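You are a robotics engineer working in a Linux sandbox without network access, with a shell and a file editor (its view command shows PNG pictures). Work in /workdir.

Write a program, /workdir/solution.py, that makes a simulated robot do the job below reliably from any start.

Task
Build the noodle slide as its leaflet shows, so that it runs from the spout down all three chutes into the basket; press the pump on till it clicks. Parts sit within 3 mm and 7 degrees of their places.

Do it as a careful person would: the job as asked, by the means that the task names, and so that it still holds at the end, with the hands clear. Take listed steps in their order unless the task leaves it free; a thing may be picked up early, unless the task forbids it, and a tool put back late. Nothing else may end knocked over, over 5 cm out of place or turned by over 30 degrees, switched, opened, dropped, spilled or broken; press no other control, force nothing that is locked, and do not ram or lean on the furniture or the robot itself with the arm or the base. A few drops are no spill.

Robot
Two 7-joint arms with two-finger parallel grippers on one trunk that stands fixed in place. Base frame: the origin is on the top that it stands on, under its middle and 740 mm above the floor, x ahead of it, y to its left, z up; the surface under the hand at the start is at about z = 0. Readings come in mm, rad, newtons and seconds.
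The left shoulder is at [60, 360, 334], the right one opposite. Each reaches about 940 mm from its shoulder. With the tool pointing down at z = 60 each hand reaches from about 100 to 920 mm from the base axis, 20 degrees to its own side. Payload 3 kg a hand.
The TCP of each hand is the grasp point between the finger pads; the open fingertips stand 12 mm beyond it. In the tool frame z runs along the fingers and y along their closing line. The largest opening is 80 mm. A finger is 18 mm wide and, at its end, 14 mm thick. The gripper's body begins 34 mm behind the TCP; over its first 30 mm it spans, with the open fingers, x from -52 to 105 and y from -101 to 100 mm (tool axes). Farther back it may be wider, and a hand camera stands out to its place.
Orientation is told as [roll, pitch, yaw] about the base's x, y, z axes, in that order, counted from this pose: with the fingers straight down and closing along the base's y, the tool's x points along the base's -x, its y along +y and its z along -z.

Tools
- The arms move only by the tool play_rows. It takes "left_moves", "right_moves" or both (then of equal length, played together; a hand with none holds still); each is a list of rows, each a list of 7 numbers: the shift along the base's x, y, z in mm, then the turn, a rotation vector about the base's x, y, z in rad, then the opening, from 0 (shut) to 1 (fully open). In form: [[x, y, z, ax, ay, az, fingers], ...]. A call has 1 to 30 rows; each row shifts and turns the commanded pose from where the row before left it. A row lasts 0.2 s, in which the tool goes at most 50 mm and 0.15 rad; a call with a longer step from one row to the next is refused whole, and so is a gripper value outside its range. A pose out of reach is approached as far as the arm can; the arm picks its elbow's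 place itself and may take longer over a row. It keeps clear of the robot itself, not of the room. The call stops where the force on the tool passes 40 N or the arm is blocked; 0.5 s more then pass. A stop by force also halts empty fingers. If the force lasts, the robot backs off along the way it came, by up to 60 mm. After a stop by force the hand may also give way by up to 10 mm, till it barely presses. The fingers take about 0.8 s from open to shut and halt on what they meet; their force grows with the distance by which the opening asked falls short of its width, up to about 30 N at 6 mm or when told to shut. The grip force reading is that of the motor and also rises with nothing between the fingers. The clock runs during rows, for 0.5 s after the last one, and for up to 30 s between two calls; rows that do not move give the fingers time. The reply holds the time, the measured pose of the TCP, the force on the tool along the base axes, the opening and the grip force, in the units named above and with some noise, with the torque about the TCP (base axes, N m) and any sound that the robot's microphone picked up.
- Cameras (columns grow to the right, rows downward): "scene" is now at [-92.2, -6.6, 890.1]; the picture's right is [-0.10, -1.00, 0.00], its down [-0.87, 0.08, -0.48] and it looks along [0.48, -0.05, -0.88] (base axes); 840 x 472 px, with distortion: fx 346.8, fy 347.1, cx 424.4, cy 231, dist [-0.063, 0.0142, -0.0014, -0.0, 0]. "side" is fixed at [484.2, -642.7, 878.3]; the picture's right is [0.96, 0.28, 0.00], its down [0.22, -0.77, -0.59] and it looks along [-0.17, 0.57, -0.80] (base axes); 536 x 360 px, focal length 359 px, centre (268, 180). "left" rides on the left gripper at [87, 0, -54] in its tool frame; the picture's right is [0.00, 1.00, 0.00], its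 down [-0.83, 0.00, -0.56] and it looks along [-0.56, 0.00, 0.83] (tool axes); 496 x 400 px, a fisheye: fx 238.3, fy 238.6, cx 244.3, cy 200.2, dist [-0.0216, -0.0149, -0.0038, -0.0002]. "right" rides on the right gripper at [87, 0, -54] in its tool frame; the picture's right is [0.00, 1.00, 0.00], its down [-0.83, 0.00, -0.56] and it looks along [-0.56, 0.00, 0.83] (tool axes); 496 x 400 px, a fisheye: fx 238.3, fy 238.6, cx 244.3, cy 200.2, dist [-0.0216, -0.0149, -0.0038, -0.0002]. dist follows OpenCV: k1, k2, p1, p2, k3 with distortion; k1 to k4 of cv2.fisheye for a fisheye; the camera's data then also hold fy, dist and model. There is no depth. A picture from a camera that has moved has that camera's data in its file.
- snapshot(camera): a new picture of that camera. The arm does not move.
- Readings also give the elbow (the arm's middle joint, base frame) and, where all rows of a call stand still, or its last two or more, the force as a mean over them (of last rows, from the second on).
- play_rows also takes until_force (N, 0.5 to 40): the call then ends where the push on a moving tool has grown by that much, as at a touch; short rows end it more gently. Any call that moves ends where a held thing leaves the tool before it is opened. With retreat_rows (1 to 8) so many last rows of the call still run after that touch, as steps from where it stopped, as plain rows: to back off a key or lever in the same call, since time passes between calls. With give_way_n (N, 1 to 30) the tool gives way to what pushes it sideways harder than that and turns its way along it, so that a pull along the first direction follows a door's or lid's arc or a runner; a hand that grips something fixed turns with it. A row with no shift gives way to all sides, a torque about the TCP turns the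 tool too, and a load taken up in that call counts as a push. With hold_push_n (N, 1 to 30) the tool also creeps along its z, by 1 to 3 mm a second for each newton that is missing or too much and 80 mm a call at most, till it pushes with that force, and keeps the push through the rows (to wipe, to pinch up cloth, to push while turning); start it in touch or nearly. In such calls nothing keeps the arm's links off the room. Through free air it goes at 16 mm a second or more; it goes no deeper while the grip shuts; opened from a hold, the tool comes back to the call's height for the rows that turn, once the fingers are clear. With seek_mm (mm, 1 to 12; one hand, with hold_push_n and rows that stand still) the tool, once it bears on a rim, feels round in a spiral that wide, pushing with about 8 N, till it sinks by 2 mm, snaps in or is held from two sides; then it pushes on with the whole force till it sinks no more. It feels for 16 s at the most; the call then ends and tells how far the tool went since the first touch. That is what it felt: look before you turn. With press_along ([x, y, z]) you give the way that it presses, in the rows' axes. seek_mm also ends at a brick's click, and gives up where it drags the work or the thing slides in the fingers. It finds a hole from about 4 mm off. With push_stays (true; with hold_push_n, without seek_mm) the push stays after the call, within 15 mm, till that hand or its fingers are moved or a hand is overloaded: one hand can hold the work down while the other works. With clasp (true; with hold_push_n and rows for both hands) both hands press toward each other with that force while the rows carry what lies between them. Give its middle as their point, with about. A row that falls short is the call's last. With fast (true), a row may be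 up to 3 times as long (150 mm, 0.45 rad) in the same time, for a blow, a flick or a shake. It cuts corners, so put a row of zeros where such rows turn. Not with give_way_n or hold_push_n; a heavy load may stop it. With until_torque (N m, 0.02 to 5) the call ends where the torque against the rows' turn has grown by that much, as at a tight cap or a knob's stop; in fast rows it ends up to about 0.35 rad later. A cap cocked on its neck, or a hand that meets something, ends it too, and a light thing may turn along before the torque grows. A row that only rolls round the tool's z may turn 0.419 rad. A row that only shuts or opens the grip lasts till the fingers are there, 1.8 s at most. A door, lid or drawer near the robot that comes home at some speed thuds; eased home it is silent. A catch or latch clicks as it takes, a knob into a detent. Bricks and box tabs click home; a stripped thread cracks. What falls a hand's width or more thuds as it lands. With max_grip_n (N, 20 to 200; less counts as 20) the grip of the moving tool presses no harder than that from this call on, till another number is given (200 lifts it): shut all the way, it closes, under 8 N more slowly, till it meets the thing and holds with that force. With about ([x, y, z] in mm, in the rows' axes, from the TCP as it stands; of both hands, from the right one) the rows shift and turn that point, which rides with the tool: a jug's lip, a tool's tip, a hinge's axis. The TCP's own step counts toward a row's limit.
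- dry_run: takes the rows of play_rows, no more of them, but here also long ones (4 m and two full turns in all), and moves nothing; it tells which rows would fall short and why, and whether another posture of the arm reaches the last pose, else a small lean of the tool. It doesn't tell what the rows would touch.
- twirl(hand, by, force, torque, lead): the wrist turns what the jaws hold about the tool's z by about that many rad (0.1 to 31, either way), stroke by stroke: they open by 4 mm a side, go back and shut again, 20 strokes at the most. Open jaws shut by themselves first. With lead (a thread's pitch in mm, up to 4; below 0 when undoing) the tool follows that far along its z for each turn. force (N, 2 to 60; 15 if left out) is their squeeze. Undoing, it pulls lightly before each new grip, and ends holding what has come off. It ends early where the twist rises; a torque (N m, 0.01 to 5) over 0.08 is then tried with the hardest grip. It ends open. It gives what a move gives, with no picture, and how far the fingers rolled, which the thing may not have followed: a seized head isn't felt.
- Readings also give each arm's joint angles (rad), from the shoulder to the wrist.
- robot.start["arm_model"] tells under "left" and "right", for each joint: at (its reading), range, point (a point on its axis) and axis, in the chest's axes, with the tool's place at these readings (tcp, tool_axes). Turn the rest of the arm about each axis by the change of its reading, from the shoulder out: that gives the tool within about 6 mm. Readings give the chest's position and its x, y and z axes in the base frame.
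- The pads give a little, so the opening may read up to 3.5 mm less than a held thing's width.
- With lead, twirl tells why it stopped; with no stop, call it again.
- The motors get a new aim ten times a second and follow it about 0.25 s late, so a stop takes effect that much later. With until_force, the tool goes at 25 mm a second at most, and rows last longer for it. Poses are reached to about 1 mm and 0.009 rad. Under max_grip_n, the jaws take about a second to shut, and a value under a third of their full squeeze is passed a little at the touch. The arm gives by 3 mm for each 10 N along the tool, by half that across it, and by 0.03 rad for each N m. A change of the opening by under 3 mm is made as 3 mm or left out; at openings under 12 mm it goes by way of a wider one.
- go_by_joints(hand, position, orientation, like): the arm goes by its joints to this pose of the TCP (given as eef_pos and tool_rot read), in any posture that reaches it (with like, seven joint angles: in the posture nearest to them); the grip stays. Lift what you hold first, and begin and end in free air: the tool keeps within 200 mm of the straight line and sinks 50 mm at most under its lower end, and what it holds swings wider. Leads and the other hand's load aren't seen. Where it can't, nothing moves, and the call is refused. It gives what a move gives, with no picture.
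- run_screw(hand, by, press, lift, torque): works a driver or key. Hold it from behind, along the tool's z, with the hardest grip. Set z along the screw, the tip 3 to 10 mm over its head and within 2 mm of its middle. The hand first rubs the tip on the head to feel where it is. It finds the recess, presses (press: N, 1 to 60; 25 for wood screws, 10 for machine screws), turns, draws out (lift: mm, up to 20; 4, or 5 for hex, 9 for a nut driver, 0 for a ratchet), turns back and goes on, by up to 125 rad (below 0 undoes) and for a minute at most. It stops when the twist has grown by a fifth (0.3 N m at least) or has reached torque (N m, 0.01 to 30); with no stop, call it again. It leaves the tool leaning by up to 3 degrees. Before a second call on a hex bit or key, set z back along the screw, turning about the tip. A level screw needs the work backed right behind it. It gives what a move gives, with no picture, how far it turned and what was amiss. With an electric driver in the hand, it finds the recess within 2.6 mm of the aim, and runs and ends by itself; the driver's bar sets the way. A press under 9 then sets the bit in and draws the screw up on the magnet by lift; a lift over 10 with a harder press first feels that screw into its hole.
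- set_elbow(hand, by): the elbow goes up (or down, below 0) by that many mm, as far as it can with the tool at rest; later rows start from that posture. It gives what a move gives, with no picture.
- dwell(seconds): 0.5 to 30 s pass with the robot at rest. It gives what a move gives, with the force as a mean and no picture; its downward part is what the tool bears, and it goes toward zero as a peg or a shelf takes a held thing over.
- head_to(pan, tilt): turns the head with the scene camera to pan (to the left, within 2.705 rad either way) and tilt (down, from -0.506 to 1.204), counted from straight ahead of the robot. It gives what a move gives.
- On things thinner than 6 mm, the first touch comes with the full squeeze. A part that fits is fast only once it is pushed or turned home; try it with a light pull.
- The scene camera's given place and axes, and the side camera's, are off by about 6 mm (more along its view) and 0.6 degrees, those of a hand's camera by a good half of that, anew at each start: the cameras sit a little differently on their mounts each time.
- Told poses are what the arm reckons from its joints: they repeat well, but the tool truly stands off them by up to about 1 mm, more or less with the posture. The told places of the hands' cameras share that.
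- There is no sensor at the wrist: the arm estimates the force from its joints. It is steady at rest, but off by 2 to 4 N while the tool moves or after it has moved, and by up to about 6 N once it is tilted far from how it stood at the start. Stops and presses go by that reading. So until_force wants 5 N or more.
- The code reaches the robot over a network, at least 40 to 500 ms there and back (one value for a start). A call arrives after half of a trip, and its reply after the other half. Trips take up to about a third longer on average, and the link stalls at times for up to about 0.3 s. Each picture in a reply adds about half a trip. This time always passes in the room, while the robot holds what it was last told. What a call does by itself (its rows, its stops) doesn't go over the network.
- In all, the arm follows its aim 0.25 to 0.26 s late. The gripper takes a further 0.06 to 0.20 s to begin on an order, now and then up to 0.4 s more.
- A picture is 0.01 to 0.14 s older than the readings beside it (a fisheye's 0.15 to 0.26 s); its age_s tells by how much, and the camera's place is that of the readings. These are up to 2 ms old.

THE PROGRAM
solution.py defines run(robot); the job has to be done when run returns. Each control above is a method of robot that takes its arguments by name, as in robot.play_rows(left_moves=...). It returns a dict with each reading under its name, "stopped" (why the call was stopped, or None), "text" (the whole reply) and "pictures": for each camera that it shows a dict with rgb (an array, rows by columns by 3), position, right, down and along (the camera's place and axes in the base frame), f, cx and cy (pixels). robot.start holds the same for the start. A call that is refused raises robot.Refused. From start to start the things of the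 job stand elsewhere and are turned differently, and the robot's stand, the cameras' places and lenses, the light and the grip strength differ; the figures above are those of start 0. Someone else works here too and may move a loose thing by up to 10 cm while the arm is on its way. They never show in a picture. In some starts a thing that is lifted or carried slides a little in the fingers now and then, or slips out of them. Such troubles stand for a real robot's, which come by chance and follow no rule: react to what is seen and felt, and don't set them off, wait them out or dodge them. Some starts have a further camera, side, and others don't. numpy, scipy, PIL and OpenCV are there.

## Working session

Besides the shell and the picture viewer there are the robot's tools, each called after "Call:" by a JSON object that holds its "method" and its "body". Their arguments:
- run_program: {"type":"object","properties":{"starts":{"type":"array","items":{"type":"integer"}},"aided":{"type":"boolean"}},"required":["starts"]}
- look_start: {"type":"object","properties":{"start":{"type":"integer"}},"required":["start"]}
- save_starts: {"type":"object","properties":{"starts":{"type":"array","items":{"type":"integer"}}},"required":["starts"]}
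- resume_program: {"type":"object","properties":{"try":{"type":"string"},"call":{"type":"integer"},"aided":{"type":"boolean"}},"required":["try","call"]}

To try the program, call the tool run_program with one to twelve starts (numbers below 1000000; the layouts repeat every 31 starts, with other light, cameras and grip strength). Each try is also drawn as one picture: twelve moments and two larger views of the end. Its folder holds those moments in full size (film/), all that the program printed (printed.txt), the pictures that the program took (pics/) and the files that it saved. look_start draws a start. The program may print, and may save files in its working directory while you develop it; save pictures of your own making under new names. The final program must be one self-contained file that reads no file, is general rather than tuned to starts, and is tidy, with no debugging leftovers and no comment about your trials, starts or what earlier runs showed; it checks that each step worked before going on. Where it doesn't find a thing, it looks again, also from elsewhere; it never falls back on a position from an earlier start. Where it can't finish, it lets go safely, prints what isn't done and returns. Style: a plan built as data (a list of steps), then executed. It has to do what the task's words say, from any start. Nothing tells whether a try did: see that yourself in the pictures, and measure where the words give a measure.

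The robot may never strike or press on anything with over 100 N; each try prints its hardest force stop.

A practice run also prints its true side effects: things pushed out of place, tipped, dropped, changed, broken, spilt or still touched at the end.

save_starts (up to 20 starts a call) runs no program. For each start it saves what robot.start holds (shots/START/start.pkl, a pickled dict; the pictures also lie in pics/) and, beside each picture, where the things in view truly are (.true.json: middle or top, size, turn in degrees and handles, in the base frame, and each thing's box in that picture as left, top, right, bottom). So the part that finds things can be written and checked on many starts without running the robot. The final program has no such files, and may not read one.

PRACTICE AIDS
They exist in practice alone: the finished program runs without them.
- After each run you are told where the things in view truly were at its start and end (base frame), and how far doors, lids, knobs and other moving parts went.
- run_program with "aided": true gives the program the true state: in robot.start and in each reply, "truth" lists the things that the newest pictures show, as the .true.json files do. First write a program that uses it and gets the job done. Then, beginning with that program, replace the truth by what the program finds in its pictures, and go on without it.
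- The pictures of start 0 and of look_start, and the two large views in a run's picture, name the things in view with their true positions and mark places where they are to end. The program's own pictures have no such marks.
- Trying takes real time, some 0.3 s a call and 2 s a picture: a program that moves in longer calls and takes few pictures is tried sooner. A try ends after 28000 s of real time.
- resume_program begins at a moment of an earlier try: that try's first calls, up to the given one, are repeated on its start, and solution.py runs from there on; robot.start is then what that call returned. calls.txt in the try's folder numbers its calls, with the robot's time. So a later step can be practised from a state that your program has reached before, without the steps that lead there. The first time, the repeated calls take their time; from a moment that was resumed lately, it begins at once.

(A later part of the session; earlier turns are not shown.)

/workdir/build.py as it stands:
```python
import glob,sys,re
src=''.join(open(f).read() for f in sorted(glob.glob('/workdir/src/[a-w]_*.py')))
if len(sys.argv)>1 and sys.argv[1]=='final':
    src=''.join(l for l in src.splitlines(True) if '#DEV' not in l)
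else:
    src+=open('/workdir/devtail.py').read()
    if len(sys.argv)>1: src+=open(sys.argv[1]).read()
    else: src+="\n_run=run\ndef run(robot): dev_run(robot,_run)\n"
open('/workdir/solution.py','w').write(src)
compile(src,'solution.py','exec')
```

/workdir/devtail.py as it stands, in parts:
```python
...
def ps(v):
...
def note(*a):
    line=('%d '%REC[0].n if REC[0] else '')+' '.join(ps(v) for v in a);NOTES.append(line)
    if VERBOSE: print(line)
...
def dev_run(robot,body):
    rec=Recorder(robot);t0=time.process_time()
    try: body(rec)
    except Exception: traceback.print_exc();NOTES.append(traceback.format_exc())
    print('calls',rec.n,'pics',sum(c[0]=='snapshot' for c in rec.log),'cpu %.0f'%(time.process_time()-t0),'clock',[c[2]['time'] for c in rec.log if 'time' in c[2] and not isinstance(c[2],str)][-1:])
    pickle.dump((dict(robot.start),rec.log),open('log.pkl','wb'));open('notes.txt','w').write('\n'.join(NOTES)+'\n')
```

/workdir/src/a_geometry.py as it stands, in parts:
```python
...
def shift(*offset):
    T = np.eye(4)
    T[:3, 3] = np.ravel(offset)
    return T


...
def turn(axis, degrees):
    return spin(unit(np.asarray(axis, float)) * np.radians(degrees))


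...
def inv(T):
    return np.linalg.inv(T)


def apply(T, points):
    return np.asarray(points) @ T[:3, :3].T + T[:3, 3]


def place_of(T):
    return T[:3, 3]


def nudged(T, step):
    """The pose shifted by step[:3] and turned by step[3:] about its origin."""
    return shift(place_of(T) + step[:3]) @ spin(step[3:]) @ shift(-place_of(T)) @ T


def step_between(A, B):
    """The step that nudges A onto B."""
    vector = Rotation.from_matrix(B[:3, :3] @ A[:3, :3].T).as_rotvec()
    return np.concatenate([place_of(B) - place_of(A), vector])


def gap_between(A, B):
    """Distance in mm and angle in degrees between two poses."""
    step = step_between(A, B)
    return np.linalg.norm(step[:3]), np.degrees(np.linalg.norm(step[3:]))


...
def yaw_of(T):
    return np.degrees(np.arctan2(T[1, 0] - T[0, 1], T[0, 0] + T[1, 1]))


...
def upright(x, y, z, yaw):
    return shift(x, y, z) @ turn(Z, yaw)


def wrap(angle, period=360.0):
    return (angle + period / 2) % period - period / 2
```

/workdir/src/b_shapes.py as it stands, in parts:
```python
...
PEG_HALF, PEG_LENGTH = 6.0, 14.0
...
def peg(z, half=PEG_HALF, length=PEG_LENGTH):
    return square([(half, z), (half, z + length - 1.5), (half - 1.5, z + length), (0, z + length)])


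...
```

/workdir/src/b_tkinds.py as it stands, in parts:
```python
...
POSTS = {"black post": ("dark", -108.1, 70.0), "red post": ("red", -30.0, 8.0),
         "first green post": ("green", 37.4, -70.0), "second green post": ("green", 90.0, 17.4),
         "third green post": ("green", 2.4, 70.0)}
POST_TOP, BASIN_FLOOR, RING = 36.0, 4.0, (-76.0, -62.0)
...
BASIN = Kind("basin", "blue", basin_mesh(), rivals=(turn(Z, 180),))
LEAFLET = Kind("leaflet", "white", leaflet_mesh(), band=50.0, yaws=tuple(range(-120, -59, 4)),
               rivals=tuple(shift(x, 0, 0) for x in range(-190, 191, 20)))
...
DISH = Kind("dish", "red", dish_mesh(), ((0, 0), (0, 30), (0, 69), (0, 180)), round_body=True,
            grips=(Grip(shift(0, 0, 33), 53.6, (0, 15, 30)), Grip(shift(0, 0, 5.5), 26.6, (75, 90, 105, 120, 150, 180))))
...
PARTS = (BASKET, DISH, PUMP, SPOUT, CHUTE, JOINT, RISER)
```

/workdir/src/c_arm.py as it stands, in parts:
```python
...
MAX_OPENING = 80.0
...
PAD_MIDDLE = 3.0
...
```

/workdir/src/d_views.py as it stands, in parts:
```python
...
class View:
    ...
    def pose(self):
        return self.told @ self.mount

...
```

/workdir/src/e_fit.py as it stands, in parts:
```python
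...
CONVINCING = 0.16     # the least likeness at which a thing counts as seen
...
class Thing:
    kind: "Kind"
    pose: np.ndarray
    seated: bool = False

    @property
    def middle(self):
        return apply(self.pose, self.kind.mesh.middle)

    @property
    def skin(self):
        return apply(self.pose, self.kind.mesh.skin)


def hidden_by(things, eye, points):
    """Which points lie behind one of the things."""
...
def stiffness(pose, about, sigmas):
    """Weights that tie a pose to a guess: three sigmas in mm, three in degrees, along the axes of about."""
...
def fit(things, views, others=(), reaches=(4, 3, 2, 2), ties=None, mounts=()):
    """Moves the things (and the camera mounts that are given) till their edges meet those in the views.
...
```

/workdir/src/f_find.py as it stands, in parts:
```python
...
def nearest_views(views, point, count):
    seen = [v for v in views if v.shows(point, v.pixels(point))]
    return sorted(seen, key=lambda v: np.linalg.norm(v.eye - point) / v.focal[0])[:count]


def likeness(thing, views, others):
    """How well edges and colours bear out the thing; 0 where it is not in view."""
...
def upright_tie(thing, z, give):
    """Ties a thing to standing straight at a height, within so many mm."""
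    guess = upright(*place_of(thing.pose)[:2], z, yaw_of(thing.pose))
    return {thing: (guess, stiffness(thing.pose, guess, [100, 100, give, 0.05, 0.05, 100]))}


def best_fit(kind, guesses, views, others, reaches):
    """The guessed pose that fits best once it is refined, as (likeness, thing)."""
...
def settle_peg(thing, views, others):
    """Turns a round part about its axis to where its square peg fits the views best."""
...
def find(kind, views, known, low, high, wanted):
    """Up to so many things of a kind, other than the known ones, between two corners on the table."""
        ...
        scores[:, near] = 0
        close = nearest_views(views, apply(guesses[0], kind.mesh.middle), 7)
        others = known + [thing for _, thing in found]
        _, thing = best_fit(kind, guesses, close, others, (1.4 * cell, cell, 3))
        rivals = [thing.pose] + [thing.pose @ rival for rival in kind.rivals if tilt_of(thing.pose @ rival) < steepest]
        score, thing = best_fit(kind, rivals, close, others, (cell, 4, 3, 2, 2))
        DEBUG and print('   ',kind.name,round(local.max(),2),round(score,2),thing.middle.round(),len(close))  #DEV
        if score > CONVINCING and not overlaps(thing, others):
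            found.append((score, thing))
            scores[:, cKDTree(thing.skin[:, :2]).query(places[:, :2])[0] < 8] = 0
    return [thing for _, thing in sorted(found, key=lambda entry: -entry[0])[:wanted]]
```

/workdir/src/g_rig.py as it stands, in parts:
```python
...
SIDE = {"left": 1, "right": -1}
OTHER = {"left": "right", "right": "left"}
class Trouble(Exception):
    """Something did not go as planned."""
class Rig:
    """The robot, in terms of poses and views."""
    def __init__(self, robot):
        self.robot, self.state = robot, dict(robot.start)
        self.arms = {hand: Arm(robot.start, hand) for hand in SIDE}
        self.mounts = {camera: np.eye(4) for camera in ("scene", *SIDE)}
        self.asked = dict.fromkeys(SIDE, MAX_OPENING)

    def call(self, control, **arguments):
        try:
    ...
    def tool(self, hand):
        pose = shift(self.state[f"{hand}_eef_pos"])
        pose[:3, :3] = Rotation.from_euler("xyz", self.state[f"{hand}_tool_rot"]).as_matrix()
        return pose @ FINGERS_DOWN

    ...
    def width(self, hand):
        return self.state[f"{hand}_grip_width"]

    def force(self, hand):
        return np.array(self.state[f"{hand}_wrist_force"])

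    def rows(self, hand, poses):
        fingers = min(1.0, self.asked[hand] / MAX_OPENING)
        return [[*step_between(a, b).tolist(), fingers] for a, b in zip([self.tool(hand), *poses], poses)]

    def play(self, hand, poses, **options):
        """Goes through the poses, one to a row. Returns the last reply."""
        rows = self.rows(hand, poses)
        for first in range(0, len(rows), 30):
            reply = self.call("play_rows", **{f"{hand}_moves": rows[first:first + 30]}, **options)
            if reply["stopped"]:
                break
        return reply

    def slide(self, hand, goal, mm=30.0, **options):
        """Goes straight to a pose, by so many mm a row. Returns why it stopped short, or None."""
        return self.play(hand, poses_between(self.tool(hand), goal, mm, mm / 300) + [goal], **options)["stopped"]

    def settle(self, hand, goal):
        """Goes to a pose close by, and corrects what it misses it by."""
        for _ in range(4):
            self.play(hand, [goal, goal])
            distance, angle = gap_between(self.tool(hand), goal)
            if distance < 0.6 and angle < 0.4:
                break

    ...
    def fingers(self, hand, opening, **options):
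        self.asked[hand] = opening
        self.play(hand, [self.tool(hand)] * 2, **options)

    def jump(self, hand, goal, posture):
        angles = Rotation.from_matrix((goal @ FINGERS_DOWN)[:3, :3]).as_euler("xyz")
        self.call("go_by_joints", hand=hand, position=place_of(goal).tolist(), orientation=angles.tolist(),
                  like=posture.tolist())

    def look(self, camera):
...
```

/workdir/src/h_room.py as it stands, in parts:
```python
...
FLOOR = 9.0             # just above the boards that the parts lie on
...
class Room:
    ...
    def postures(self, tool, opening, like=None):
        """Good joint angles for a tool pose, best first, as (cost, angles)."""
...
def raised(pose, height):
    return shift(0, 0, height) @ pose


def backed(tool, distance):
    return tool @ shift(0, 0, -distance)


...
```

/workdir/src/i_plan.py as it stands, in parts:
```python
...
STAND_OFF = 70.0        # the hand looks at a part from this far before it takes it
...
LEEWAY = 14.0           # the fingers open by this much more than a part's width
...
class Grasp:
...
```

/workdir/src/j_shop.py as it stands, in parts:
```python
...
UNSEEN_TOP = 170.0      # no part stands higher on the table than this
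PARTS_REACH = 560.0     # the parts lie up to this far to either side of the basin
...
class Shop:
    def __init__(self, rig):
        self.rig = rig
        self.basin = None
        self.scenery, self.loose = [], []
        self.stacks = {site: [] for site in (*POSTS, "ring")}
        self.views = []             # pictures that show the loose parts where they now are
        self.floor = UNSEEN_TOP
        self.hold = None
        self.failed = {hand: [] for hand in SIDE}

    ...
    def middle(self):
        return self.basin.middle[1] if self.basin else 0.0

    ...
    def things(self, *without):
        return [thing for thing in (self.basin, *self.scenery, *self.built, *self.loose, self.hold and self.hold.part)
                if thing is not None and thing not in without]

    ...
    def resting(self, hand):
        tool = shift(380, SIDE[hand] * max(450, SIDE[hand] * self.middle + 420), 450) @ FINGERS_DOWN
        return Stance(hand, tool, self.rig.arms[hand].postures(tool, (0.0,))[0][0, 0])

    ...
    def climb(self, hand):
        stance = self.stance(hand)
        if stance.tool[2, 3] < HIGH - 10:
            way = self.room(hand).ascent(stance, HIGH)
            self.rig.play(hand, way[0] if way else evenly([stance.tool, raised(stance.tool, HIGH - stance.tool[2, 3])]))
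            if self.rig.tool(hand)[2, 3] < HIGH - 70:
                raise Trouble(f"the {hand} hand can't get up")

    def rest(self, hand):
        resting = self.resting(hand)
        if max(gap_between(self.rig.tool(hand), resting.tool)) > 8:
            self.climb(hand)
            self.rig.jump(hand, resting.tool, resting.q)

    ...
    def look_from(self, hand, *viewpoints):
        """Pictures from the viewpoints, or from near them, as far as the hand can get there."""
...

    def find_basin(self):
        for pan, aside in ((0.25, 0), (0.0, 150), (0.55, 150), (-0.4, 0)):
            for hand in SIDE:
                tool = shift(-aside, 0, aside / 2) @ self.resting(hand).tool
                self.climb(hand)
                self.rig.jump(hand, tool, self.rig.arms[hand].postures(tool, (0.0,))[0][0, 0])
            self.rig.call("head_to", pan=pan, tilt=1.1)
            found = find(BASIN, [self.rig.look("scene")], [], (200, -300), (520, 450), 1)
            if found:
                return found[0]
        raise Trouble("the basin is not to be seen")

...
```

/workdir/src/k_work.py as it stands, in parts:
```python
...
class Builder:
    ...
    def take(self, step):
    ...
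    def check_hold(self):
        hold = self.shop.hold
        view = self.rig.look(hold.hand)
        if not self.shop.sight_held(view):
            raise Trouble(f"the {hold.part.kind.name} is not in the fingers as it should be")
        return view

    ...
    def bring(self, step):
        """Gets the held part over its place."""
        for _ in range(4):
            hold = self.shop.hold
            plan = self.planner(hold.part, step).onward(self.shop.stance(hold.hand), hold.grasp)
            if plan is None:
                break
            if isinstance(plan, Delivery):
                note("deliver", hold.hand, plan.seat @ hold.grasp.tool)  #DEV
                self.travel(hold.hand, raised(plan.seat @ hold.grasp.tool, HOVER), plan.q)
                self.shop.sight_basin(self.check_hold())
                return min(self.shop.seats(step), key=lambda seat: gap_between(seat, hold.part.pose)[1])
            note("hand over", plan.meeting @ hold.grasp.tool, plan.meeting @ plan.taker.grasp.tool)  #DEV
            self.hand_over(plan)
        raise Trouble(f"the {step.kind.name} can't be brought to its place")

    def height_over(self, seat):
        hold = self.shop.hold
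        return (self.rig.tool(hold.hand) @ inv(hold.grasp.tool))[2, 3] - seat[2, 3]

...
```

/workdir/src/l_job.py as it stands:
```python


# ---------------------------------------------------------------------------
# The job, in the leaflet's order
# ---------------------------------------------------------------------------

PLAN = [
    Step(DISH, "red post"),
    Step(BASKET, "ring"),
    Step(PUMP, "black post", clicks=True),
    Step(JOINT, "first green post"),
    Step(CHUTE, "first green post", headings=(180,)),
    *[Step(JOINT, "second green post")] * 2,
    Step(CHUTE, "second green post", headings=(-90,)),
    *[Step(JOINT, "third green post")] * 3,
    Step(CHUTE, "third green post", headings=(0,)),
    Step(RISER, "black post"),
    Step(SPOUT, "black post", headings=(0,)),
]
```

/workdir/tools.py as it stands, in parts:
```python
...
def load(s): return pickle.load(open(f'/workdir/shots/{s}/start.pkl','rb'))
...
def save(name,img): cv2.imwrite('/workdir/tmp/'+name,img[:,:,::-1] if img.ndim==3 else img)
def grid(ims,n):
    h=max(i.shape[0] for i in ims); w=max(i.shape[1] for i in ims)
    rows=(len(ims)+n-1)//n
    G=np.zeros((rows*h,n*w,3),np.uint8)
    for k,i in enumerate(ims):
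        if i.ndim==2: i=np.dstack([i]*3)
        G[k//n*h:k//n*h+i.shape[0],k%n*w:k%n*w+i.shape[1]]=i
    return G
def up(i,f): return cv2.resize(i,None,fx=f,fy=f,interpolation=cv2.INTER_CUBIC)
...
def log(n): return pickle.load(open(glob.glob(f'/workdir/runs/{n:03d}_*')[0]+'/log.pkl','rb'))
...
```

Call:
{"method": "resume_program", "body": {"try": "010_start5", "call": 102}}

```text
start 5: the program ran to its end; ended at 523 s after 132 calls; force stops 0; side effects: none; picture: runs/011_start5/film.png
truly, at the start (base frame, mm): noodle slide basin middle [323.0, 93.0, 25.0], turned -85.0 degrees; bamboo joint middle [205.0, -315.0, 36.0], turned -16.0 degrees; bamboo chute middle [229.0, 399.0, 32.0], turned -110.0 degrees; bamboo joint middle [219.0, -218.0, 36.0], turned 19.0 degrees; bamboo joint middle [373.0, -130.0, 36.0], turned 88.0 degrees; bamboo chute middle [342.0, 378.0, 32.0], turned -83.0 degrees; bamboo joint middle [265.0, -338.0, 36.0], turned -68.0 degrees; bamboo joint middle [211.0, -104.0, 36.0], turned -70.0 degrees; bamboo joint middle [273.0, -272.0, 36.0], turned -15.0 degrees; bamboo chute middle [479.0, 401.0, 32.0], turned -90.0 degrees; noodle basket middle [481.0, -157.0, 33.0], turned 2.0 degrees; spring onion dish middle [461.0, -243.0, 25.0], turned -95.0 degrees; riser pipe middle [465.0, -305.0, 85.0], turned -90.0 degrees; water spout middle [315.0, 533.0, 26.0], turned 174.0 degrees; water pump middle [339.0, -342.0, 28.0], turned 30.0 degrees; noodle slide leaflet middle [650.0, 48.0, 133.0], turned -94.0 degrees
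truly, at the end (base frame, mm): noodle slide basin middle [291.0, 85.0, 25.0], turned -70.0 degrees; bamboo joint middle [205.0, -315.0, 36.0], turned -16.0 degrees; bamboo chute middle [229.0, 399.0, 32.0], turned -110.0 degrees; bamboo joint middle [219.0, -218.0, 36.0], turned 19.0 degrees; bamboo joint middle [280.0, 64.0, 19.0], turned -137.0 degrees; bamboo chute middle [342.0, 378.0, 32.0], turned -83.0 degrees; bamboo joint middle [265.0, -338.0, 36.0], turned -68.0 degrees; bamboo joint middle [211.0, -104.0, 36.0], turned -70.0 degrees; bamboo joint middle [273.0, -272.0, 36.0], turned -15.0 degrees; bamboo chute middle [479.0, 401.0, 32.0], turned -90.0 degrees; noodle basket middle [206.0, 134.0, 29.0], turned 95.0 degrees; spring onion dish middle [461.0, -243.0, 25.0], turned -95.0 degrees; riser pipe middle [465.0, -305.0, 85.0], turned -90.0 degrees; water spout middle [315.0, 533.0, 26.0], turned 174.0 degrees; water pump middle [337.0, -338.0, 28.0], turned 115.0 degrees; bamboo joint board middle [355.0, -215.0, 11.0], turned -90.0 degrees
0, 0, 6) [0.3 1.1 11.3 0.3 -0.3 6.0] F [0.8 -2.6 8.2] Tz -0.08 dt 4 
A(1, 1, 4) [0.9 1.5 11.2 -0.2 0.3 4.0] F [-2.0 -3.7 10.4] Tz -0.01 dt 4 
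B(0, 0, 0) [0.0 0.8 0.3 -1.0 -0.1 -1.1] F [-2.0 0.7 6.0] Tz -0.09 dt 4 
B(1.2, 0, 0) [0.5 -0.1 0.5 -0.5 0.8 1.2] F [1.2 -0.1 7.2] Tz -0.1 dt 4 
B(2.2, 0, 0) [1.9 0.9 12.6 -0.2 0.9 -0.0] F [-2.5 -1.2 6.3] Tz 0.06 dt 4 
B(0, 0, 3) [-0.4 -0.5 5.1 -0.6 0.1 2.6] F [-1.1 -1.2 4.5] Tz -0.15 dt 4 
B(0, 0, 6) [-0.4 -0.9 11.6 -0.7 0.1 6.2] F [-0.8 -0.2 7.1] Tz -0.06 dt 4 
B(1, 1, 4) [1.0 0.0 11.1 -1.6 1.3 2.4] F [-0.2 -0.3 7.2] Tz -0.15 dt 4 
C(0, 0, 0) [0.3 0.8 2.5 -0.1 0.4 -1.0] F [1.7 -3.4 5.2] Tz -0.5 dt 7 
C(1.2, 0, 0) [1.1 0.1 13.2 0.2 -0.5 0.2] F [-0.6 -1.3 0.8] Tz -0.14 dt 7 
C(2.2, 0, 0) [1.9 0.2 10.4 0.2 0.6 -0.3] F [-2.3 -0.4 4.6] Tz 0.09 dt 7 
C(0, 0, 3) [0.5 0.2 2.5 0.3 -0.1 2.2] F [2.0 -3.3 5.2] Tz -0.58 dt 7 
C(0, 0, 6) [-1.0 0.4 9.0 0.2 -0.2 5.5] F [0.6 -0.4 -0.3] Tz -0.33 dt 7 
C(1, 1, 4) [0.7 0.9 13.3 0.3 0.1 3.5] F [-0.9 -1.0 5.9] Tz 0.08 dt 7 
D(0, 0, 0) [1.4 -0.8 1.8 0.7 0.1 0.6] F [0.9 -2.8 1.7] Tz -0.03 dt 6 stopped in row 5 (right hand): it sank and bears again, or is held from two sides; the commanded pose is now the measured one
D(1.2, 0, 0) [2.4 -4.2 0.5 0.4 0.0 1.8] F [-0.6 3.6 9.6] Tz 0.0 dt 18 
D(2.2, 0, 0) [3.9 0.8 -7.8 -0.3 0.7 3.4] F [2.3 0.6 7.9] Tz 0.19 dt 19 
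time: 467.7
left_eef_pos: [379.8, 512.5, 450.0]
left_tool_rot: [-0.002, 0.0, 0.004]
left_wrist_force: [0.7, 0.5, -0.5]
left_mean force: [0.67, 0.53, -0.48]
left_wrist_torque: [0.14, 0.0, -0.05]
left_grip_width: 79.9
left_gripper_force: 0.1
left_joint angles: [-0.431, -0.651, -0.01, 2.377, -0.007, 1.415, -0.435]
left_elbow: [-55.1, 308.0, 635.0]
right_eef_pos: [262.6, 51.2, 63.1]
right_tool_rot: [0 ['stopped', 'text', 'time', 'left_eef_pos', 'left_tool_rot', 'left_wrist_force', 'left_mean force', 'left_wrist_torque']
D(0, 0, 3) [1.0 4.2 -17.5 -1.1 0.6 4.5] F [-1.2 -0.4 0.3] Tz -0.01 dt 9 stopped in row 5 (right hand): it sank and bears again, or is held from two sides; the commanded pose is now the measured one
D(0, 0, 6) [5.7 3.6 -20.8 -0.2 0.7 5.9] F [-0.8 -0.4 2.6] Tz -0.19 dt 11 stopped in row 5 (right hand): it sank and bears again, or is held from two sides; the commanded pose is now the measured one
D(1, 1, 4) [4.3 6.6 -35.5 -0.5 0.6 3.8] F [-0.1 -1.0 1.4] Tz -0.03 dt 9 stopped in row 5 (right hand): it sank and bears again, or is held from two sides; the commanded pose is now the measured one
calls 132 pics 0 cpu 0 clock [522.6]
```

```bash
cd /workdir && head -6 runs/011_start5/printed.txt; python - <<'E'
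import pickle
st,L=pickle.load(open('/workdir/runs/011_start5/log.pkl','rb'))
for i,(n,k,r) in enumerate(L):
    if 'seek_mm' in k: print(i,{a:b for a,b in r.items() if not a.startswith(('left','right','chest','head','text','pict'))})
E
```

```text
A(0, 0, 0) [-0.2 0.4 0.2 -0.1 -0.1 0.0] F [-1.9 -2.8 7.4] Tz 0.0 dt 4 
A(1.2, 0, 0) [0.6 0.7 11.0 -0.1 0.4 0.1] F [-3.6 -1.2 8.8] Tz 0.21 dt 4 
A(2.2, 0, 0) [1.9 0.3 12.0 0.1 0.3 0.2] F [-4.3 -2.8 9.0] Tz 0.05 dt 4 
A(0, 0, 3) [0.6 1.2 10.9 -0.1 0.3 2.8] F [-0.9 -4.1 7.9] Tz -0.19 dt 4 
A(0, 0, 6) [0.3 1.1 11.3 0.3 -0.3 6.0] F [0.8 -2.6 8.2] Tz -0.08 dt 4 
A(1, 1, 4) [0.9 1.5 11.2 -0.2 0.3 4.0] F [-2.0 -3.7 10.4] Tz -0.01 dt 4 
103 {'stopped': 'stopped in row 5 (right hand): it sank and bears again, or is held from two sides; the commanded pose is now the measured one', 'time': 424.7, 'the right tool went since the first touch': [0.7, -1.0, 0.7], 'stopped in row 5 (right hand)': 'it sank and bears again, or is held from two sides; the commanded pose is now the measured one'}
106 {'stopped': None, 'time': 446.0, 'the right tool went since the first touch': [-0.1, -3.8, -0.6]}
109 {'stopped': None, 'time': 467.7, 'the right tool went since the first touch': [0.8, 0.2, -6.7]}
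113 {'stopped': 'stopped in row 5 (right hand): it sank and bears again, or is held from two sides; the commanded pose is now the measured one', 'time': 480.8, 'the right tool went since the first touch': [0.2, 2.8, -11.0], 'stopped in row 5 (right hand)': 'it sank and bears again, or is held from two sides; the commanded pose is now the measured one'}
119 {'stopped': 'stopped in row 5 (right hand): it sank and bears again, or is held from two sides; the commanded pose is now the measured one', 'time': 498.0, 'the right tool went since the first touch': [4.5, 3.0, -5.4], 'stopped in row 5 (right hand)': 'it sank and bears again, or is held from two sides; the commanded pose is now the measured one'}
122 {'stopped': 'stopped in row 5 (right hand): it sank and bears again, or is held from two sides; the commanded pose is now the measured one', 'time': 509.7, 'the right tool went since the first touch': [2.7, 4.1, -17.1], 'stopped in row 5 (right hand)': 'it sank and bears again, or is held from two sides; the commanded pose is now the measured one'}
```

```bash
cd /workdir && export OMP_NUM_THREADS=1 && cat >> devtail.py <<'E'
def resumed(robot):
    S=pickle.load(open('/workdir/shots/0/start.pkl','rb'))
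    robot.start={**S,**robot.start};return Rig(robot)
E
cat > e_2.py <<'E'
def body(robot):
    rig=resumed(robot);h='right'
    T=rig.tool(h);rig.fingers(h,44);rig.slide(h,raised(T,-12),3);rig.fingers(h,0);T0=rig.tool(h)
    def rep(tag,r,t0):
        print(tag,ps(step_between(T0,rig.tool(h))*[1,1,1,57,57,57]),ps(rig.force(h).round()),r[h+'_wrist_torque'][2],(r['stopped'] or '')[:60])
    for strat in 'EFG':
        for e in ((0,0,0),(1.2,0,0),(0,-1.2,0),(-2.2,0,0),(0,0,3),(0,0,-6),(1,1,-4)):
            rig.slide(h,raised(rig.tool(h),20),5)
            rig.settle(h,nudged(T0,np.r_[e[0],e[1],15,0,0,np.radians(e[2])]));t0=rig.state['time'];T=rig.tool(h)
            if strat=='E': r=rig.play(h,[T]*15,hold_push_n=20)
            if strat=='F': r=rig.play(h,[T]*15,hold_push_n=18,give_way_n=4)
            if strat=='G':
                r=rig.play(h,[T]*8,hold_push_n=4);z=rig.tool(h)[2,3]-T0[2,3];rig.fingers(h,38);rig.slide(h,raised(T0,12),3);rig.look(h);rig.fingers(h,0)
                rig.play(h,[rig.tool(h)]*8,hold_push_n=5);print('at %.1f'%z,end=' ');r=rig.state
            rep(strat+str(e),r,t0)
            if strat=='G':
                rig.fingers(h,38);rig.settle(h,T0);rig.fingers(h,0);continue
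            if rig.tool(h)[2,3]>T0[2,3]+2:
                rig.slide(h,raised(rig.tool(h),8),5);rig.settle(h,raised(T0,15));rig.play(h,[rig.tool(h)]*12,hold_push_n=15)
                if rig.tool(h)[2,3]>T0[2,3]+2: rep('   back',rig.state,0)
            rig.fingers(h,38);rig.settle(h,T0);rig.fingers(h,0);T0=rig.tool(h)
def run(robot): dev_run(robot,body)
E
python build.py e_2.py
```

```text
(no output)
```

Call:
{"method": "resume_program", "body": {"try": "010_start5", "call": 102}}

```text
start 5: the program ran to its end; ended at 611 s after 264 calls; force stops 0; side effects: somen mid1 is still touched; picture: runs/012_start5/film.png
truly, at the start (base frame, mm): noodle slide basin middle [323.0, 93.0, 25.0], turned -85.0 degrees; bamboo joint middle [205.0, -315.0, 36.0], turned -16.0 degrees; bamboo chute middle [229.0, 399.0, 32.0], turned -110.0 degrees; bamboo joint middle [219.0, -218.0, 36.0], turned 19.0 degrees; bamboo joint middle [373.0, -130.0, 36.0], turned 88.0 degrees; bamboo chute middle [342.0, 378.0, 32.0], turned -83.0 degrees; bamboo joint middle [265.0, -338.0, 36.0], turned -68.0 degrees; bamboo joint middle [211.0, -104.0, 36.0], turned -70.0 degrees; bamboo joint middle [273.0, -272.0, 36.0], turned -15.0 degrees; bamboo chute middle [479.0, 401.0, 32.0], turned -90.0 degrees; noodle basket middle [481.0, -157.0, 33.0], turned 2.0 degrees; spring onion dish middle [461.0, -243.0, 25.0], turned -95.0 degrees; riser pipe middle [465.0, -305.0, 85.0], turned -90.0 degrees; water spout middle [315.0, 533.0, 26.0], turned 174.0 degrees; water pump middle [339.0, -342.0, 28.0], turned 30.0 degrees; noodle slide leaflet middle [650.0, 48.0, 133.0], turned -94.0 degrees
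truly, at the end (base frame, mm): noodle slide basin middle [323.0, 92.0, 25.0], turned -85.0 degrees; bamboo joint middle [205.0, -315.0, 36.0], turned -16.0 degrees; bamboo chute middle [229.0, 399.0, 32.0], turned -110.0 degrees; bamboo joint middle [219.0, -218.0, 36.0], turned 19.0 degrees; bamboo joint middle [257.0, 48.0, 64.0], turned 95.0 degrees; bamboo chute middle [342.0, 378.0, 32.0], turned -83.0 degrees; bamboo joint middle [265.0, -338.0, 36.0], turned -68.0 degrees; bamboo joint middle [211.0, -104.0, 36.0], turned -70.0 degrees; bamboo joint middle [273.0, -272.0, 36.0], turned -15.0 degrees; bamboo chute middle [479.0, 401.0, 32.0], turned -90.0 degrees; noodle basket middle [255.0, 162.0, 29.0], turned 80.0 degrees; spring onion dish middle [461.0, -243.0, 25.0], turned -95.0 degrees; riser pipe middle [465.0, -305.0, 85.0], turned -90.0 degrees; water spout middle [315.0, 533.0, 26.0], turned 174.0 degrees; water pump middle [337.0, -338.0, 28.0], turned 115.0 degrees; bamboo joint board middle [355.0, -215.0, 11.0], turned -90.0 degrees
E(0, 0, 0) [-0.1 0.9 0.1 -0.1 -0.4 0.1] [-4.0 -8.0 19.0] -0.13 
E(1.2, 0, 0) [0.8 1.2 10.9 -0.1 0.2 0.1] [-3.0 -5.0 20.0] -0.07 
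E(0, -1.2, 0) [0.1 0.1 -0.1 0.0 -0.2 0.0] [-4.0 -5.0 19.0] -0.22 
E(-2.2, 0, 0) [-1.1 0.7 -0.1 0.2 -0.1 -0.1] [-2.0 -9.0 21.0] 0.23 
E(0, 0, 3) [0.7 0.7 10.7 -0.0 0.2 2.4] [-4.0 -5.0 19.0] -0.18 
E(0, 0, -6) [0.3 0.3 11.4 -0.2 -0.0 -5.8] [1.0 -6.0 20.0] 0.11 
E(1, 1, -4) [1.6 1.6 11.5 -0.2 0.0 -3.6] [-1.0 -5.0 18.0] -0.05 
F(0, 0, 0) [0.1 -0.2 -0.1 0.3 0.2 -0.1] [-2.0 -5.0 20.0] -0.01 
F(1.2, 0, 0) [0.6 0.4 -0.2 0.1 -0.2 -0.1] [-2.0 -2.0 17.0] -0.05 
F(0, -1.2, 0) [0.5 0.1 -0.4 0.3 -0.1 -0.0] [-1.0 -4.0 18.0] 0.04 
F(-2.2, 0, 0) [-0.4 0.2 11.0 0.1 -0.2 -0.1] [1.0 -4.0 18.0] 0.01 
F(0, 0, 3) [0.1 -0.2 -0.1 0.8 -0.2 3.0] [-0.0 -4.0 17.0] 0.05 
F(0, 0, -6) [0.7 0.5 11.1 -0.3 0.5 -5.5] [1.0 -3.0 16.0] -0.07 
   back [0.4 0.8 11.1 -0.5 -0.2 -0.1] [-3.0 -6.0 17.0] -0.02 
F(1, 1, -4) [1.1 1.5 10.9 -1.6 1.6 -3.3] [3.0 -3.0 18.0] 0.09 
at 7.6 G(0, 0, 0) [0.4 0.3 12.6 -0.0 0.1 -0.0] [-1.0 -3.0 7.0] 0.15 
at 7.1 G(1.2, 0, 0) [0.7 0.1 11.9 0.1 -0.4 -0.1] [1.0 -1.0 5.0] -0.01 
at 7.2 G(0, -1.2, 0) [0.2 -0.4 11.9 0.1 -0.4 -0.1] [-3.0 -4.0 7.0] -0.1 
at 12.7 G(-2.2, 0, 0) [0.3 0.4 11.4 0.0 -0.2 -0.2] [-0.0 -2.0 5.0] -0.15 
at 11.3 G(0, 0, 3) [-0.2 0.2 10.4 -0.0 0.1 0.5] [1.0 -2.0 4.0] -0.21 
at 12.2 G(0, 0, -6) [-0.4 0.2 11.9 0.0 0.0 0.1] [-2.0 -1.0 4.0] 0.08 
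at 12.1 G(1, 1, -4) [0.5 0.3 12.2 -0.1 0.0 0.3] [-0.0 -1.0 3.0] 0.05 
calls 264 pics 7 cpu 1 clock [611.3]
```

```bash
cd /workdir && export OMP_NUM_THREADS=1 && python - <<'E'
from dev import *
st,L=pickle.load(open('/workdir/runs/012_start5/log.pkl','rb'))
ims=[up(r['pictures']['right']['rgb'][::-1,::-1][40:260,180:330].copy(),1.6) for n,k,r in L if n=='snapshot']
save('a.png',grid(ims,7))
E
```

```text
(no output)
```

View /workdir/tmp/a.png

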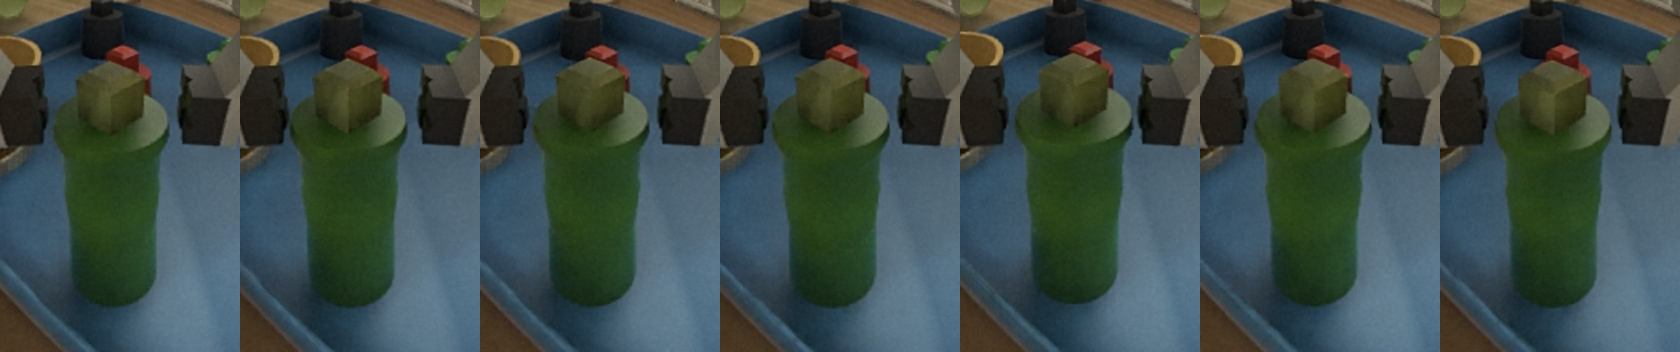

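```bash
cd /workdir && export OMP_NUM_THREADS=1 && python - <<'E'
p='src/e_fit.py';s=open(p).read()
s=s.replace("    seated: bool = False\n","    views: list = field(default_factory=list)       # pictures that show it where it now is\n")
open(p,'w').write(s)
p='src/f_find.py';s=open(p).read()
s=s.replace("            found.append((score, thing))\n","            thing.views = close\n            found.append((score, thing))\n")
open(p,'w').write(s)

p='src/j_shop.py';s=open(p).read()
a=s.index("    def find_basin(")
s=s[:a]+'''    def look_over(self, hand):
        """Pictures of the basin and of the table on this hand's side of it."""
        side, centre = SIDE[hand], place_of(self.basin.pose)
        y = centre[1] + side * 310
        views = self.look_from(
            hand, (centre, 320, -75 * side, 60), (centre + 60 * X, 380, 0, 75), (centre, 320, 50 * side, 60),
            ((350, y + 50 * side, 20), 340, 60 * side, 58), ((430, y, 20), 340, 0, 62),
            ((300, y, 20), 380, 0, 90), ((330, y, 20), 340, -150 * side, 60))
        self.rest(hand)
        return views

    def find_basin(self):
        for pan, aside in ((0.25, 0), (0.0, 150), (0.55, 150), (-0.4, 0)):
            for hand in SIDE:
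                tool = shift(-aside, 0, aside / 2) @ self.resting(hand).tool
                self.climb(hand)
                self.rig.jump(hand, tool, self.rig.arms[hand].postures(tool, (0.0,))[0][0, 0])
            self.rig.call("head_to", pan=pan, tilt=1.1)
            found = find(BASIN, [self.rig.look("scene")], [], (200, -300), (520, 450), 1)
            if found:
                return found[0]
        raise Trouble("the basin is not to be seen")

    def survey(self):
        """Finds the basin, the leaflet and the parts, and how the hands' cameras sit on their mounts."""
        self.basin = self.find_basin()
        centre = place_of(self.basin.pose)
        for hand in SIDE:
            self.rest(hand)
        views = [view for hand in SIDE for view in self.look_over(hand)]
        self.basin = best_fit(BASIN, [self.basin.pose, self.basin.pose @ turn(Z, 180)], views, [], (14, 10, 7, 5))[1]
        self.calibrate(views, (8, 6, 4, 3, 2, 2))
        self.scenery = find(LEAFLET, views, self.things(), (500, centre[1] - 250), (750, centre[1] + 250), 1)
        self.take_stock(views)
        for hand, side in SIDE.items():
            views += self.look_from(hand, *((centre + 30 * Z, 170, yaw * side, 65) for yaw in (-80, 30)))
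            self.rest(hand)
        self.calibrate(views, (3, 2, 2))

    def calibrate(self, views, reaches):
        fit([self.basin], views, self.things(self.basin), reaches, upright_tie(self.basin, 0, 0.02),
            [self.rig.mounts[hand] for hand in SIDE])
        note("basin", self.basin.pose, likeness(self.basin, views, []), *self.rig.mounts.values())  #DEV

    def missing(self, kind):
        return kind.count - sum(thing.kind is kind for thing in self.things())

    def take_stock(self, views):
        """Drops the loose parts that the views show to be gone, and looks in them for all that are missing."""
        for part in list(self.loose):
            close, others = nearest_views(views, part.middle, 5), self.things(part)
            if sum(not hidden_by(others, view.eye, part.middle[None])[0] for view in close) > 1:
                score, seen = best_fit(part.kind, [part.pose], close, others, (3, 2, 2))
                if score < CONVINCING or np.linalg.norm(seen.middle - part.middle) > 3:
                    note("gone", part.kind.name, part.pose, score)  #DEV
                    self.loose.remove(part)
        low, high = (100, self.middle - PARTS_REACH), (630, self.middle + PARTS_REACH)
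        for kind in filter(self.missing, PARTS):
            for part in find(kind, views, self.things(), low, high, self.missing(kind)):
                self.loose.append(part)
                self.refine(part, part.views)
        self.floor = FLOOR

    def look_again(self, place):
        """Finds out what has moved near a place; where a part stays missing, goes over the whole table."""
        self.floor = UNSEEN_TOP
        hand = "left" if place[1] > self.middle else "right"
        self.rest(OTHER[hand])
        self.climb(hand)
        side, target = SIDE[hand], (max(place[0], 260), place[1], 20)
        self.take_stock(self.look_from(hand, (target, 320, -110 * side, 62), (target, 330, -40 * side, 60),
                                       (target, 330, 0, 85), (target, 330, 45 * side, 62)))
        if any(map(self.missing, PARTS)):
            self.floor = UNSEEN_TOP
            self.take_stock(self.look_over(hand) + self.look_over(OTHER[hand]))

    def refine(self, part, views):
        others = self.things(part)
        fit([part], views, others, (3, 2))
        if part.kind.top:
            settle_peg(part, views, others)
        fit([part], views, others, (2, 2))
        note(part.kind.name, part.pose, likeness(part, views, others))  #DEV

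    def sight_basin(self, view):
        """Follows the basin, and what is built on it, to where the view shows it."""
        seen = Thing(BASIN, self.basin.pose)
        guess = upright(*place_of(seen.pose)[:2], 0, yaw_of(seen.pose))
        others = self.things(self.basin)
        fit([seen], [view], others, (5, 3, 2, 2), {seen: (guess, stiffness(guess, guess, [20, 20, 0.7, 0.15, 0.15, 10]))})
        score = likeness(seen, [view], others)
        note("   basin seen", inv(self.basin.pose) @ seen.pose, score)  #DEV
        if score < CONVINCING:
            raise Trouble("the basin is not where it was")
        move = seen.pose @ inv(self.basin.pose)
        for thing in (self.basin, *self.built):
            thing.pose = move @ thing.pose

    def sight_loose(self, part, view):
        """Follows a loose part to where the view shows it."""
        others, before = self.things(part), part.pose
        seen = Thing(part.kind, before)
        fit([seen], [view], others, (8, 5, 3, 2), {seen: (before, stiffness(before, before, [3] * 3 + [5] * 3))})
        score = likeness(seen, [view], others)
        note("   loose seen", inv(before) @ seen.pose, score)  #DEV
        if score < CONVINCING or np.linalg.norm(seen.middle - part.middle) > 4:
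            raise Trouble(f"the {part.kind.name} is not where it was")
        part.pose, part.views = seen.pose, [view, *part.views[:5]]
        self.refine(part, part.views)

    def sight_held(self, *views):
        """Finds how the part now sits in the fingers. Tells whether it is seen there."""
        hold, tool = self.hold, self.rig.tool(self.hold.hand)
        part, others = hold.part, self.things(hold.part)
        before = tool @ inv(hold.grasp.tool)
        pads, tried = tool @ shift(0, 0, PAD_MIDDLE), []
        for sunk, pitch in itertools.product((0, 6, 12), (0, 12, -12, 28, -28)):
            seen = Thing(part.kind, raised(pads @ turn(Y, pitch) @ inv(pads) @ before, -sunk))
            for reaches in ((8, 5, 3), (2, 2)):
                fit([seen], views, others, reaches, {seen: (seen.pose, stiffness(seen.pose, pads, [2, 0.5, 2, 1, 3, 3]))})
                if part.kind.top and len(reaches) > 2:
                    settle_peg(seen, views, others)
            tried.append((likeness(seen, views, others), seen.pose))
            if len(tried) == 1 and tried[0][0] > 1.7 * CONVINCING and np.linalg.norm(seen.middle - apply(before, part.kind.mesh.middle)) < 2:
                break
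        score, part.pose = max(tried, key=lambda entry: entry[0])
        note("   held seen", inv(tool) @ part.pose @ inv(before) @ tool, score, len(tried))  #DEV
        if score > CONVINCING:
            hold.grasp = Grasp(inv(part.pose) @ tool, hold.grasp.width, 0.0)
        return score > CONVINCING

    def sight_placed(self, part, seat, view):
        """Finds a part that stands free over its seat, at any height on the peg. Tells whether it is seen there."""
        others, tried = self.things(part), []
        for height in (0, 4, 8, 12):
            seen = Thing(part.kind, raised(seat, height))
            fit([seen], [view], others, (5, 4, 3, 2, 2), {seen: (seen.pose, stiffness(seen.pose, seen.pose, [0.5, 0.5, 3, 1, 1, 3]))})
            tried.append((likeness(seen, [view], others), seen.pose))
        score, part.pose = max(tried, key=lambda entry: entry[0])
        note("   placed", inv(seat) @ part.pose, score, np.array([t[0] * 100 for t in tried]).round())  #DEV
        return score > CONVINCING

    def seats(self, step):
        """The poses in which the step's part is in its place."""
        if step.site == "ring":
            return [self.basin.pose @ shift(*RING, BASIN_FLOOR) @ turn(Z, yaw) for yaw in range(0, 360, 30)]
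        stack = self.stacks[step.site]
        top = stack[-1].pose @ shift(0, 0, stack[-1].kind.top) if stack else self.basin.pose @ shift(*POSTS[step.site][1:], POST_TOP)
        return [top @ turn(Z, heading) for heading in step.headings]
'''
s=s.replace("        self.views = []             # pictures that show the loose parts where they now are\n","")
open(p,'w').write(s)

p='src/k_work.py';s=open(p).read()
a=s.index("    def height_over(")
s=s[:a]+'''    def nearest_seat(self, step, part):
        return min(self.shop.seats(step), key=lambda seat: gap_between(seat, part.pose)[1])

    def lower(self, seat):
        """Lets the held part down till it bears. Tells how high over the seat that is."""
        hold = self.shop.hold
        hand, tool = hold.hand, seat @ hold.grasp.tool
        above = raised(tool, PEG_LENGTH + 2)
        self.rig.slide(hand, above, 8)
        self.rig.settle(hand, above)
        self.rig.play(hand, [self.rig.tool(hand)] * 10, hold_push_n=8, press_along=[0, 0, -1])
        note("   lowered", step_between(tool, self.rig.tool(hand)) * [1, 1, 1, 57, 57, 57], self.rig.force(hand))  #DEV
        return self.rig.tool(hand)[2, 3] - tool[2, 3]

    def slip_on(self, step):
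        """Sets the part on the tip of its peg and slackens the fingers, so that it slides home between them."""
        hold = self.shop.hold
        hand, part = hold.hand, hold.part
        seat = self.nearest_seat(step, part)
        for twist in (0, 13, -13, 26, -26, 39, -39, 6, -19, 45) if part.kind is DISH else (0, 5, -5, 0):
            if self.lower(seat @ turn(Z, twist)) < 3:
                return
            self.rig.fingers(hand, hold.grasp.width + 5)
            seen = self.shop.sight_placed(part, seat @ turn(Z, twist), self.rig.look(hand))
            if seen and part.pose[2, 3] - seat[2, 3] < 8:
                return
            self.rig.fingers(hand, 0)
            hold.grasp = Grasp(inv(part.pose) @ self.rig.tool(hand), hold.grasp.width, 0.0) if seen else hold.grasp
            self.rig.slide(hand, raised(self.rig.tool(hand), 5), 3)
            self.shop.sight_basin(self.check_hold())
            seat = min(self.shop.seats(step), key=lambda new: gap_between(new, seat)[1])
        raise Trouble(f"the {part.kind.name} does not go onto its peg")

    def leave(self, step):
        """Lets go, and checks that the part is in its place."""
        hold = self.shop.hold
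        hand, part = hold.hand, hold.part
        self.rig.fingers(hand, hold.grasp.width + LEEWAY)
        self.rig.slide(hand, raised(self.rig.tool(hand), STAND_OFF), 10)
        part.pose = self.nearest_seat(step, part)
        view = self.rig.look(hand)
        self.shop.sight_basin(view)
        self.shop.hold, seat = None, self.nearest_seat(step, part)
        if not self.shop.sight_placed(part, seat, view) or part.pose[2, 3] - seat[2, 3] > 8:
            raise Trouble(f"the {part.kind.name} is not in its place")
        square = yaw_of(self.shop.basin.pose)
        part.pose = upright(*place_of(part.pose)[:2], seat[2, 3], square + wrap(yaw_of(part.pose) - square, 90 if part.kind.top else 360))
        self.shop.stacks[step.site].append(part)

    def recover(self, hand):
        """Takes stock after some trouble."""
        shop, rig = self.shop, self.rig
        hold = shop.hold
        if hold and rig.width(hold.hand) > hold.grasp.width - 4 and rig.asked[hold.hand] == 0:
            raise Trouble("held")
        shop.hold = None
        place = place_of(rig.tool(hand))
        if rig.asked[hand] == 0:
            rig.fingers(hand, 60)
        rig.slide(hand, backed(rig.tool(hand), 30), 10)
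        rig.call("dwell", seconds=2)
        shop.look_again(place)

    def carry_out(self, step):
        for _ in range(3):
            try:
                if not self.shop.hold:
                    self.take(step)
                self.bring(step)
                self.slip_on(step)
                return self.leave(step)
            except Trouble as trouble:
                print(f"{step.kind.name}: {trouble}")
                note("TROUBLE", trouble)  #DEV
                self.recover(self.rig.last_moved)
        raise Trouble(f"the {step.kind.name} is not in its place")
'''
s=s.replace('''                self.shop.sight_basin(self.check_hold())
                return min(self.shop.seats(step), key=lambda seat: gap_between(seat, hold.part.pose)[1])
''','''                return self.shop.sight_basin(self.check_hold())
''')
open(p,'w').write(s)
p='src/g_rig.py';s=open(p).read()
s=s.replace("        self.asked = dict.fromkeys(SIDE, MAX_OPENING)\n","        self.asked = dict.fromkeys(SIDE, MAX_OPENING)\n        self.last_moved = \"left\"\n")
s=s.replace("        rows = self.rows(hand, poses)\n","        rows, self.last_moved = self.rows(hand, poses), hand\n")
open(p,'w').write(s)
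p='src/l_job.py';s=open(p).read()
s+='''

def run(robot):
    shop = Shop(Rig(robot))
    builder, steps = Builder(shop), list(PLAN)
    try:
        shop.survey()
        dump(shop)  #DEV
        while steps:
            note("STEP", steps[0].kind.name, steps[0].site)  #DEV
            builder.carry_out(steps[0])
            steps.pop(0)
    except Trouble as trouble:
        print("Giving up:", trouble)
        print("Not done:", ", ".join(f"{step.kind.name} ({step.site})" for step in steps))
    for hand in SIDE:
        shop.rest(hand)
'''
open(p,'w').write(s)
E
cat >> devtail.py <<'E'
def dump(shop):
    if isinstance(shop.rig.robot,Recorder): pickle.dump(([(t.kind.name,t.pose) for t in shop.things()],shop.rig.mounts),open('world.pkl','wb'))
E
python build.py
```

```text
(no output)
```

Call:
{"method": "run_program", "body": {"starts": [11]}}

```text
start 11: the program ran to its end; ended at 276 s after 135 calls; force stops 0; side effects: none; picture: runs/013_start11/film.png
truly, at the start (base frame, mm): noodle slide basin middle [366.0, 94.0, 25.0], turned -88.0 degrees; bamboo joint middle [239.0, -292.0, 36.0], turned 21.0 degrees; bamboo chute middle [207.0, 434.0, 32.0], turned -13.0 degrees; bamboo joint middle [463.0, -224.0, 36.0], turned -139.0 degrees; bamboo joint middle [351.0, -114.0, 36.0], turned -74.0 degrees; bamboo chute middle [341.0, 374.0, 32.0], turned -92.0 degrees; bamboo joint middle [369.0, -199.0, 36.0], turned 19.0 degrees; bamboo joint middle [352.0, -321.0, 36.0], turned 5.0 degrees; bamboo joint middle [400.0, -320.0, 36.0], turned 163.0 degrees; bamboo chute middle [490.0, 474.0, 32.0], turned -76.0 degrees; noodle basket middle [477.0, -124.0, 33.0], turned -98.0 degrees; spring onion dish middle [238.0, -197.0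, 25.0], turned 121.0 degrees; riser pipe middle [457.0, -300.0, 85.0], turned -91.0 degrees; water spout middle [252.0, 279.0, 26.0], turned 8.0 degrees; water pump middle [225.0, -120.0, 28.0], turned -169.0 degrees; noodle slide leaflet middle [662.0, 6.0, 133.0], turned -88.0 degrees
truly, at the end (base frame, mm): noodle slide basin middle [366.0, 94.0, 25.0], turned -88.0 degrees; bamboo joint middle [239.0, -292.0, 36.0], turned 21.0 degrees; bamboo chute middle [207.0, 434.0, 32.0], turned -13.0 degrees; bamboo joint middle [463.0, -224.0, 36.0], turned -139.0 degrees; bamboo joint middle [351.0, -114.0, 36.0], turned -74.0 degrees; bamboo chute middle [341.0, 374.0, 32.0], turned -92.0 degrees; bamboo joint middle [369.0, -199.0, 36.0], turned 19.0 degrees; bamboo joint middle [352.0, -321.0, 36.0], turned 5.0 degrees; bamboo joint middle [400.0, -320.0, 36.0], turned 163.0 degrees; bamboo chute middle [490.0, 474.0, 32.0], turned -76.0 degrees; noodle basket middle [477.0, -124.0, 33.0], turned -98.0 degrees; spring onion dish middle [359.0, 40.0, 21.0], turned -131.0 degrees; riser pipe middle [457.0, -300.0, 85.0], turned -91.0 degrees; water spout middle [252.0, 279.0, 26.0], turned 8.0 degrees; water pump middle [224.0, -117.0, 28.0], turned 98.0 degrees
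dish: the dish is not where it was
dish: the dish is not in the fingers as it should be
dish: the dish is not where it was
Giving up: the dish is not in its place
Not done: dish (red post), basket (ring), pump (black post), joint (first green post), chute (first green post), joint (second green post), joint (second green post), chute (second green post), joint (third green post), joint (third green post), joint (third green post), chute (third green post), riser (black post), spout (black post)
calls 135 pics 37 cpu 29 clock [276.3]
```

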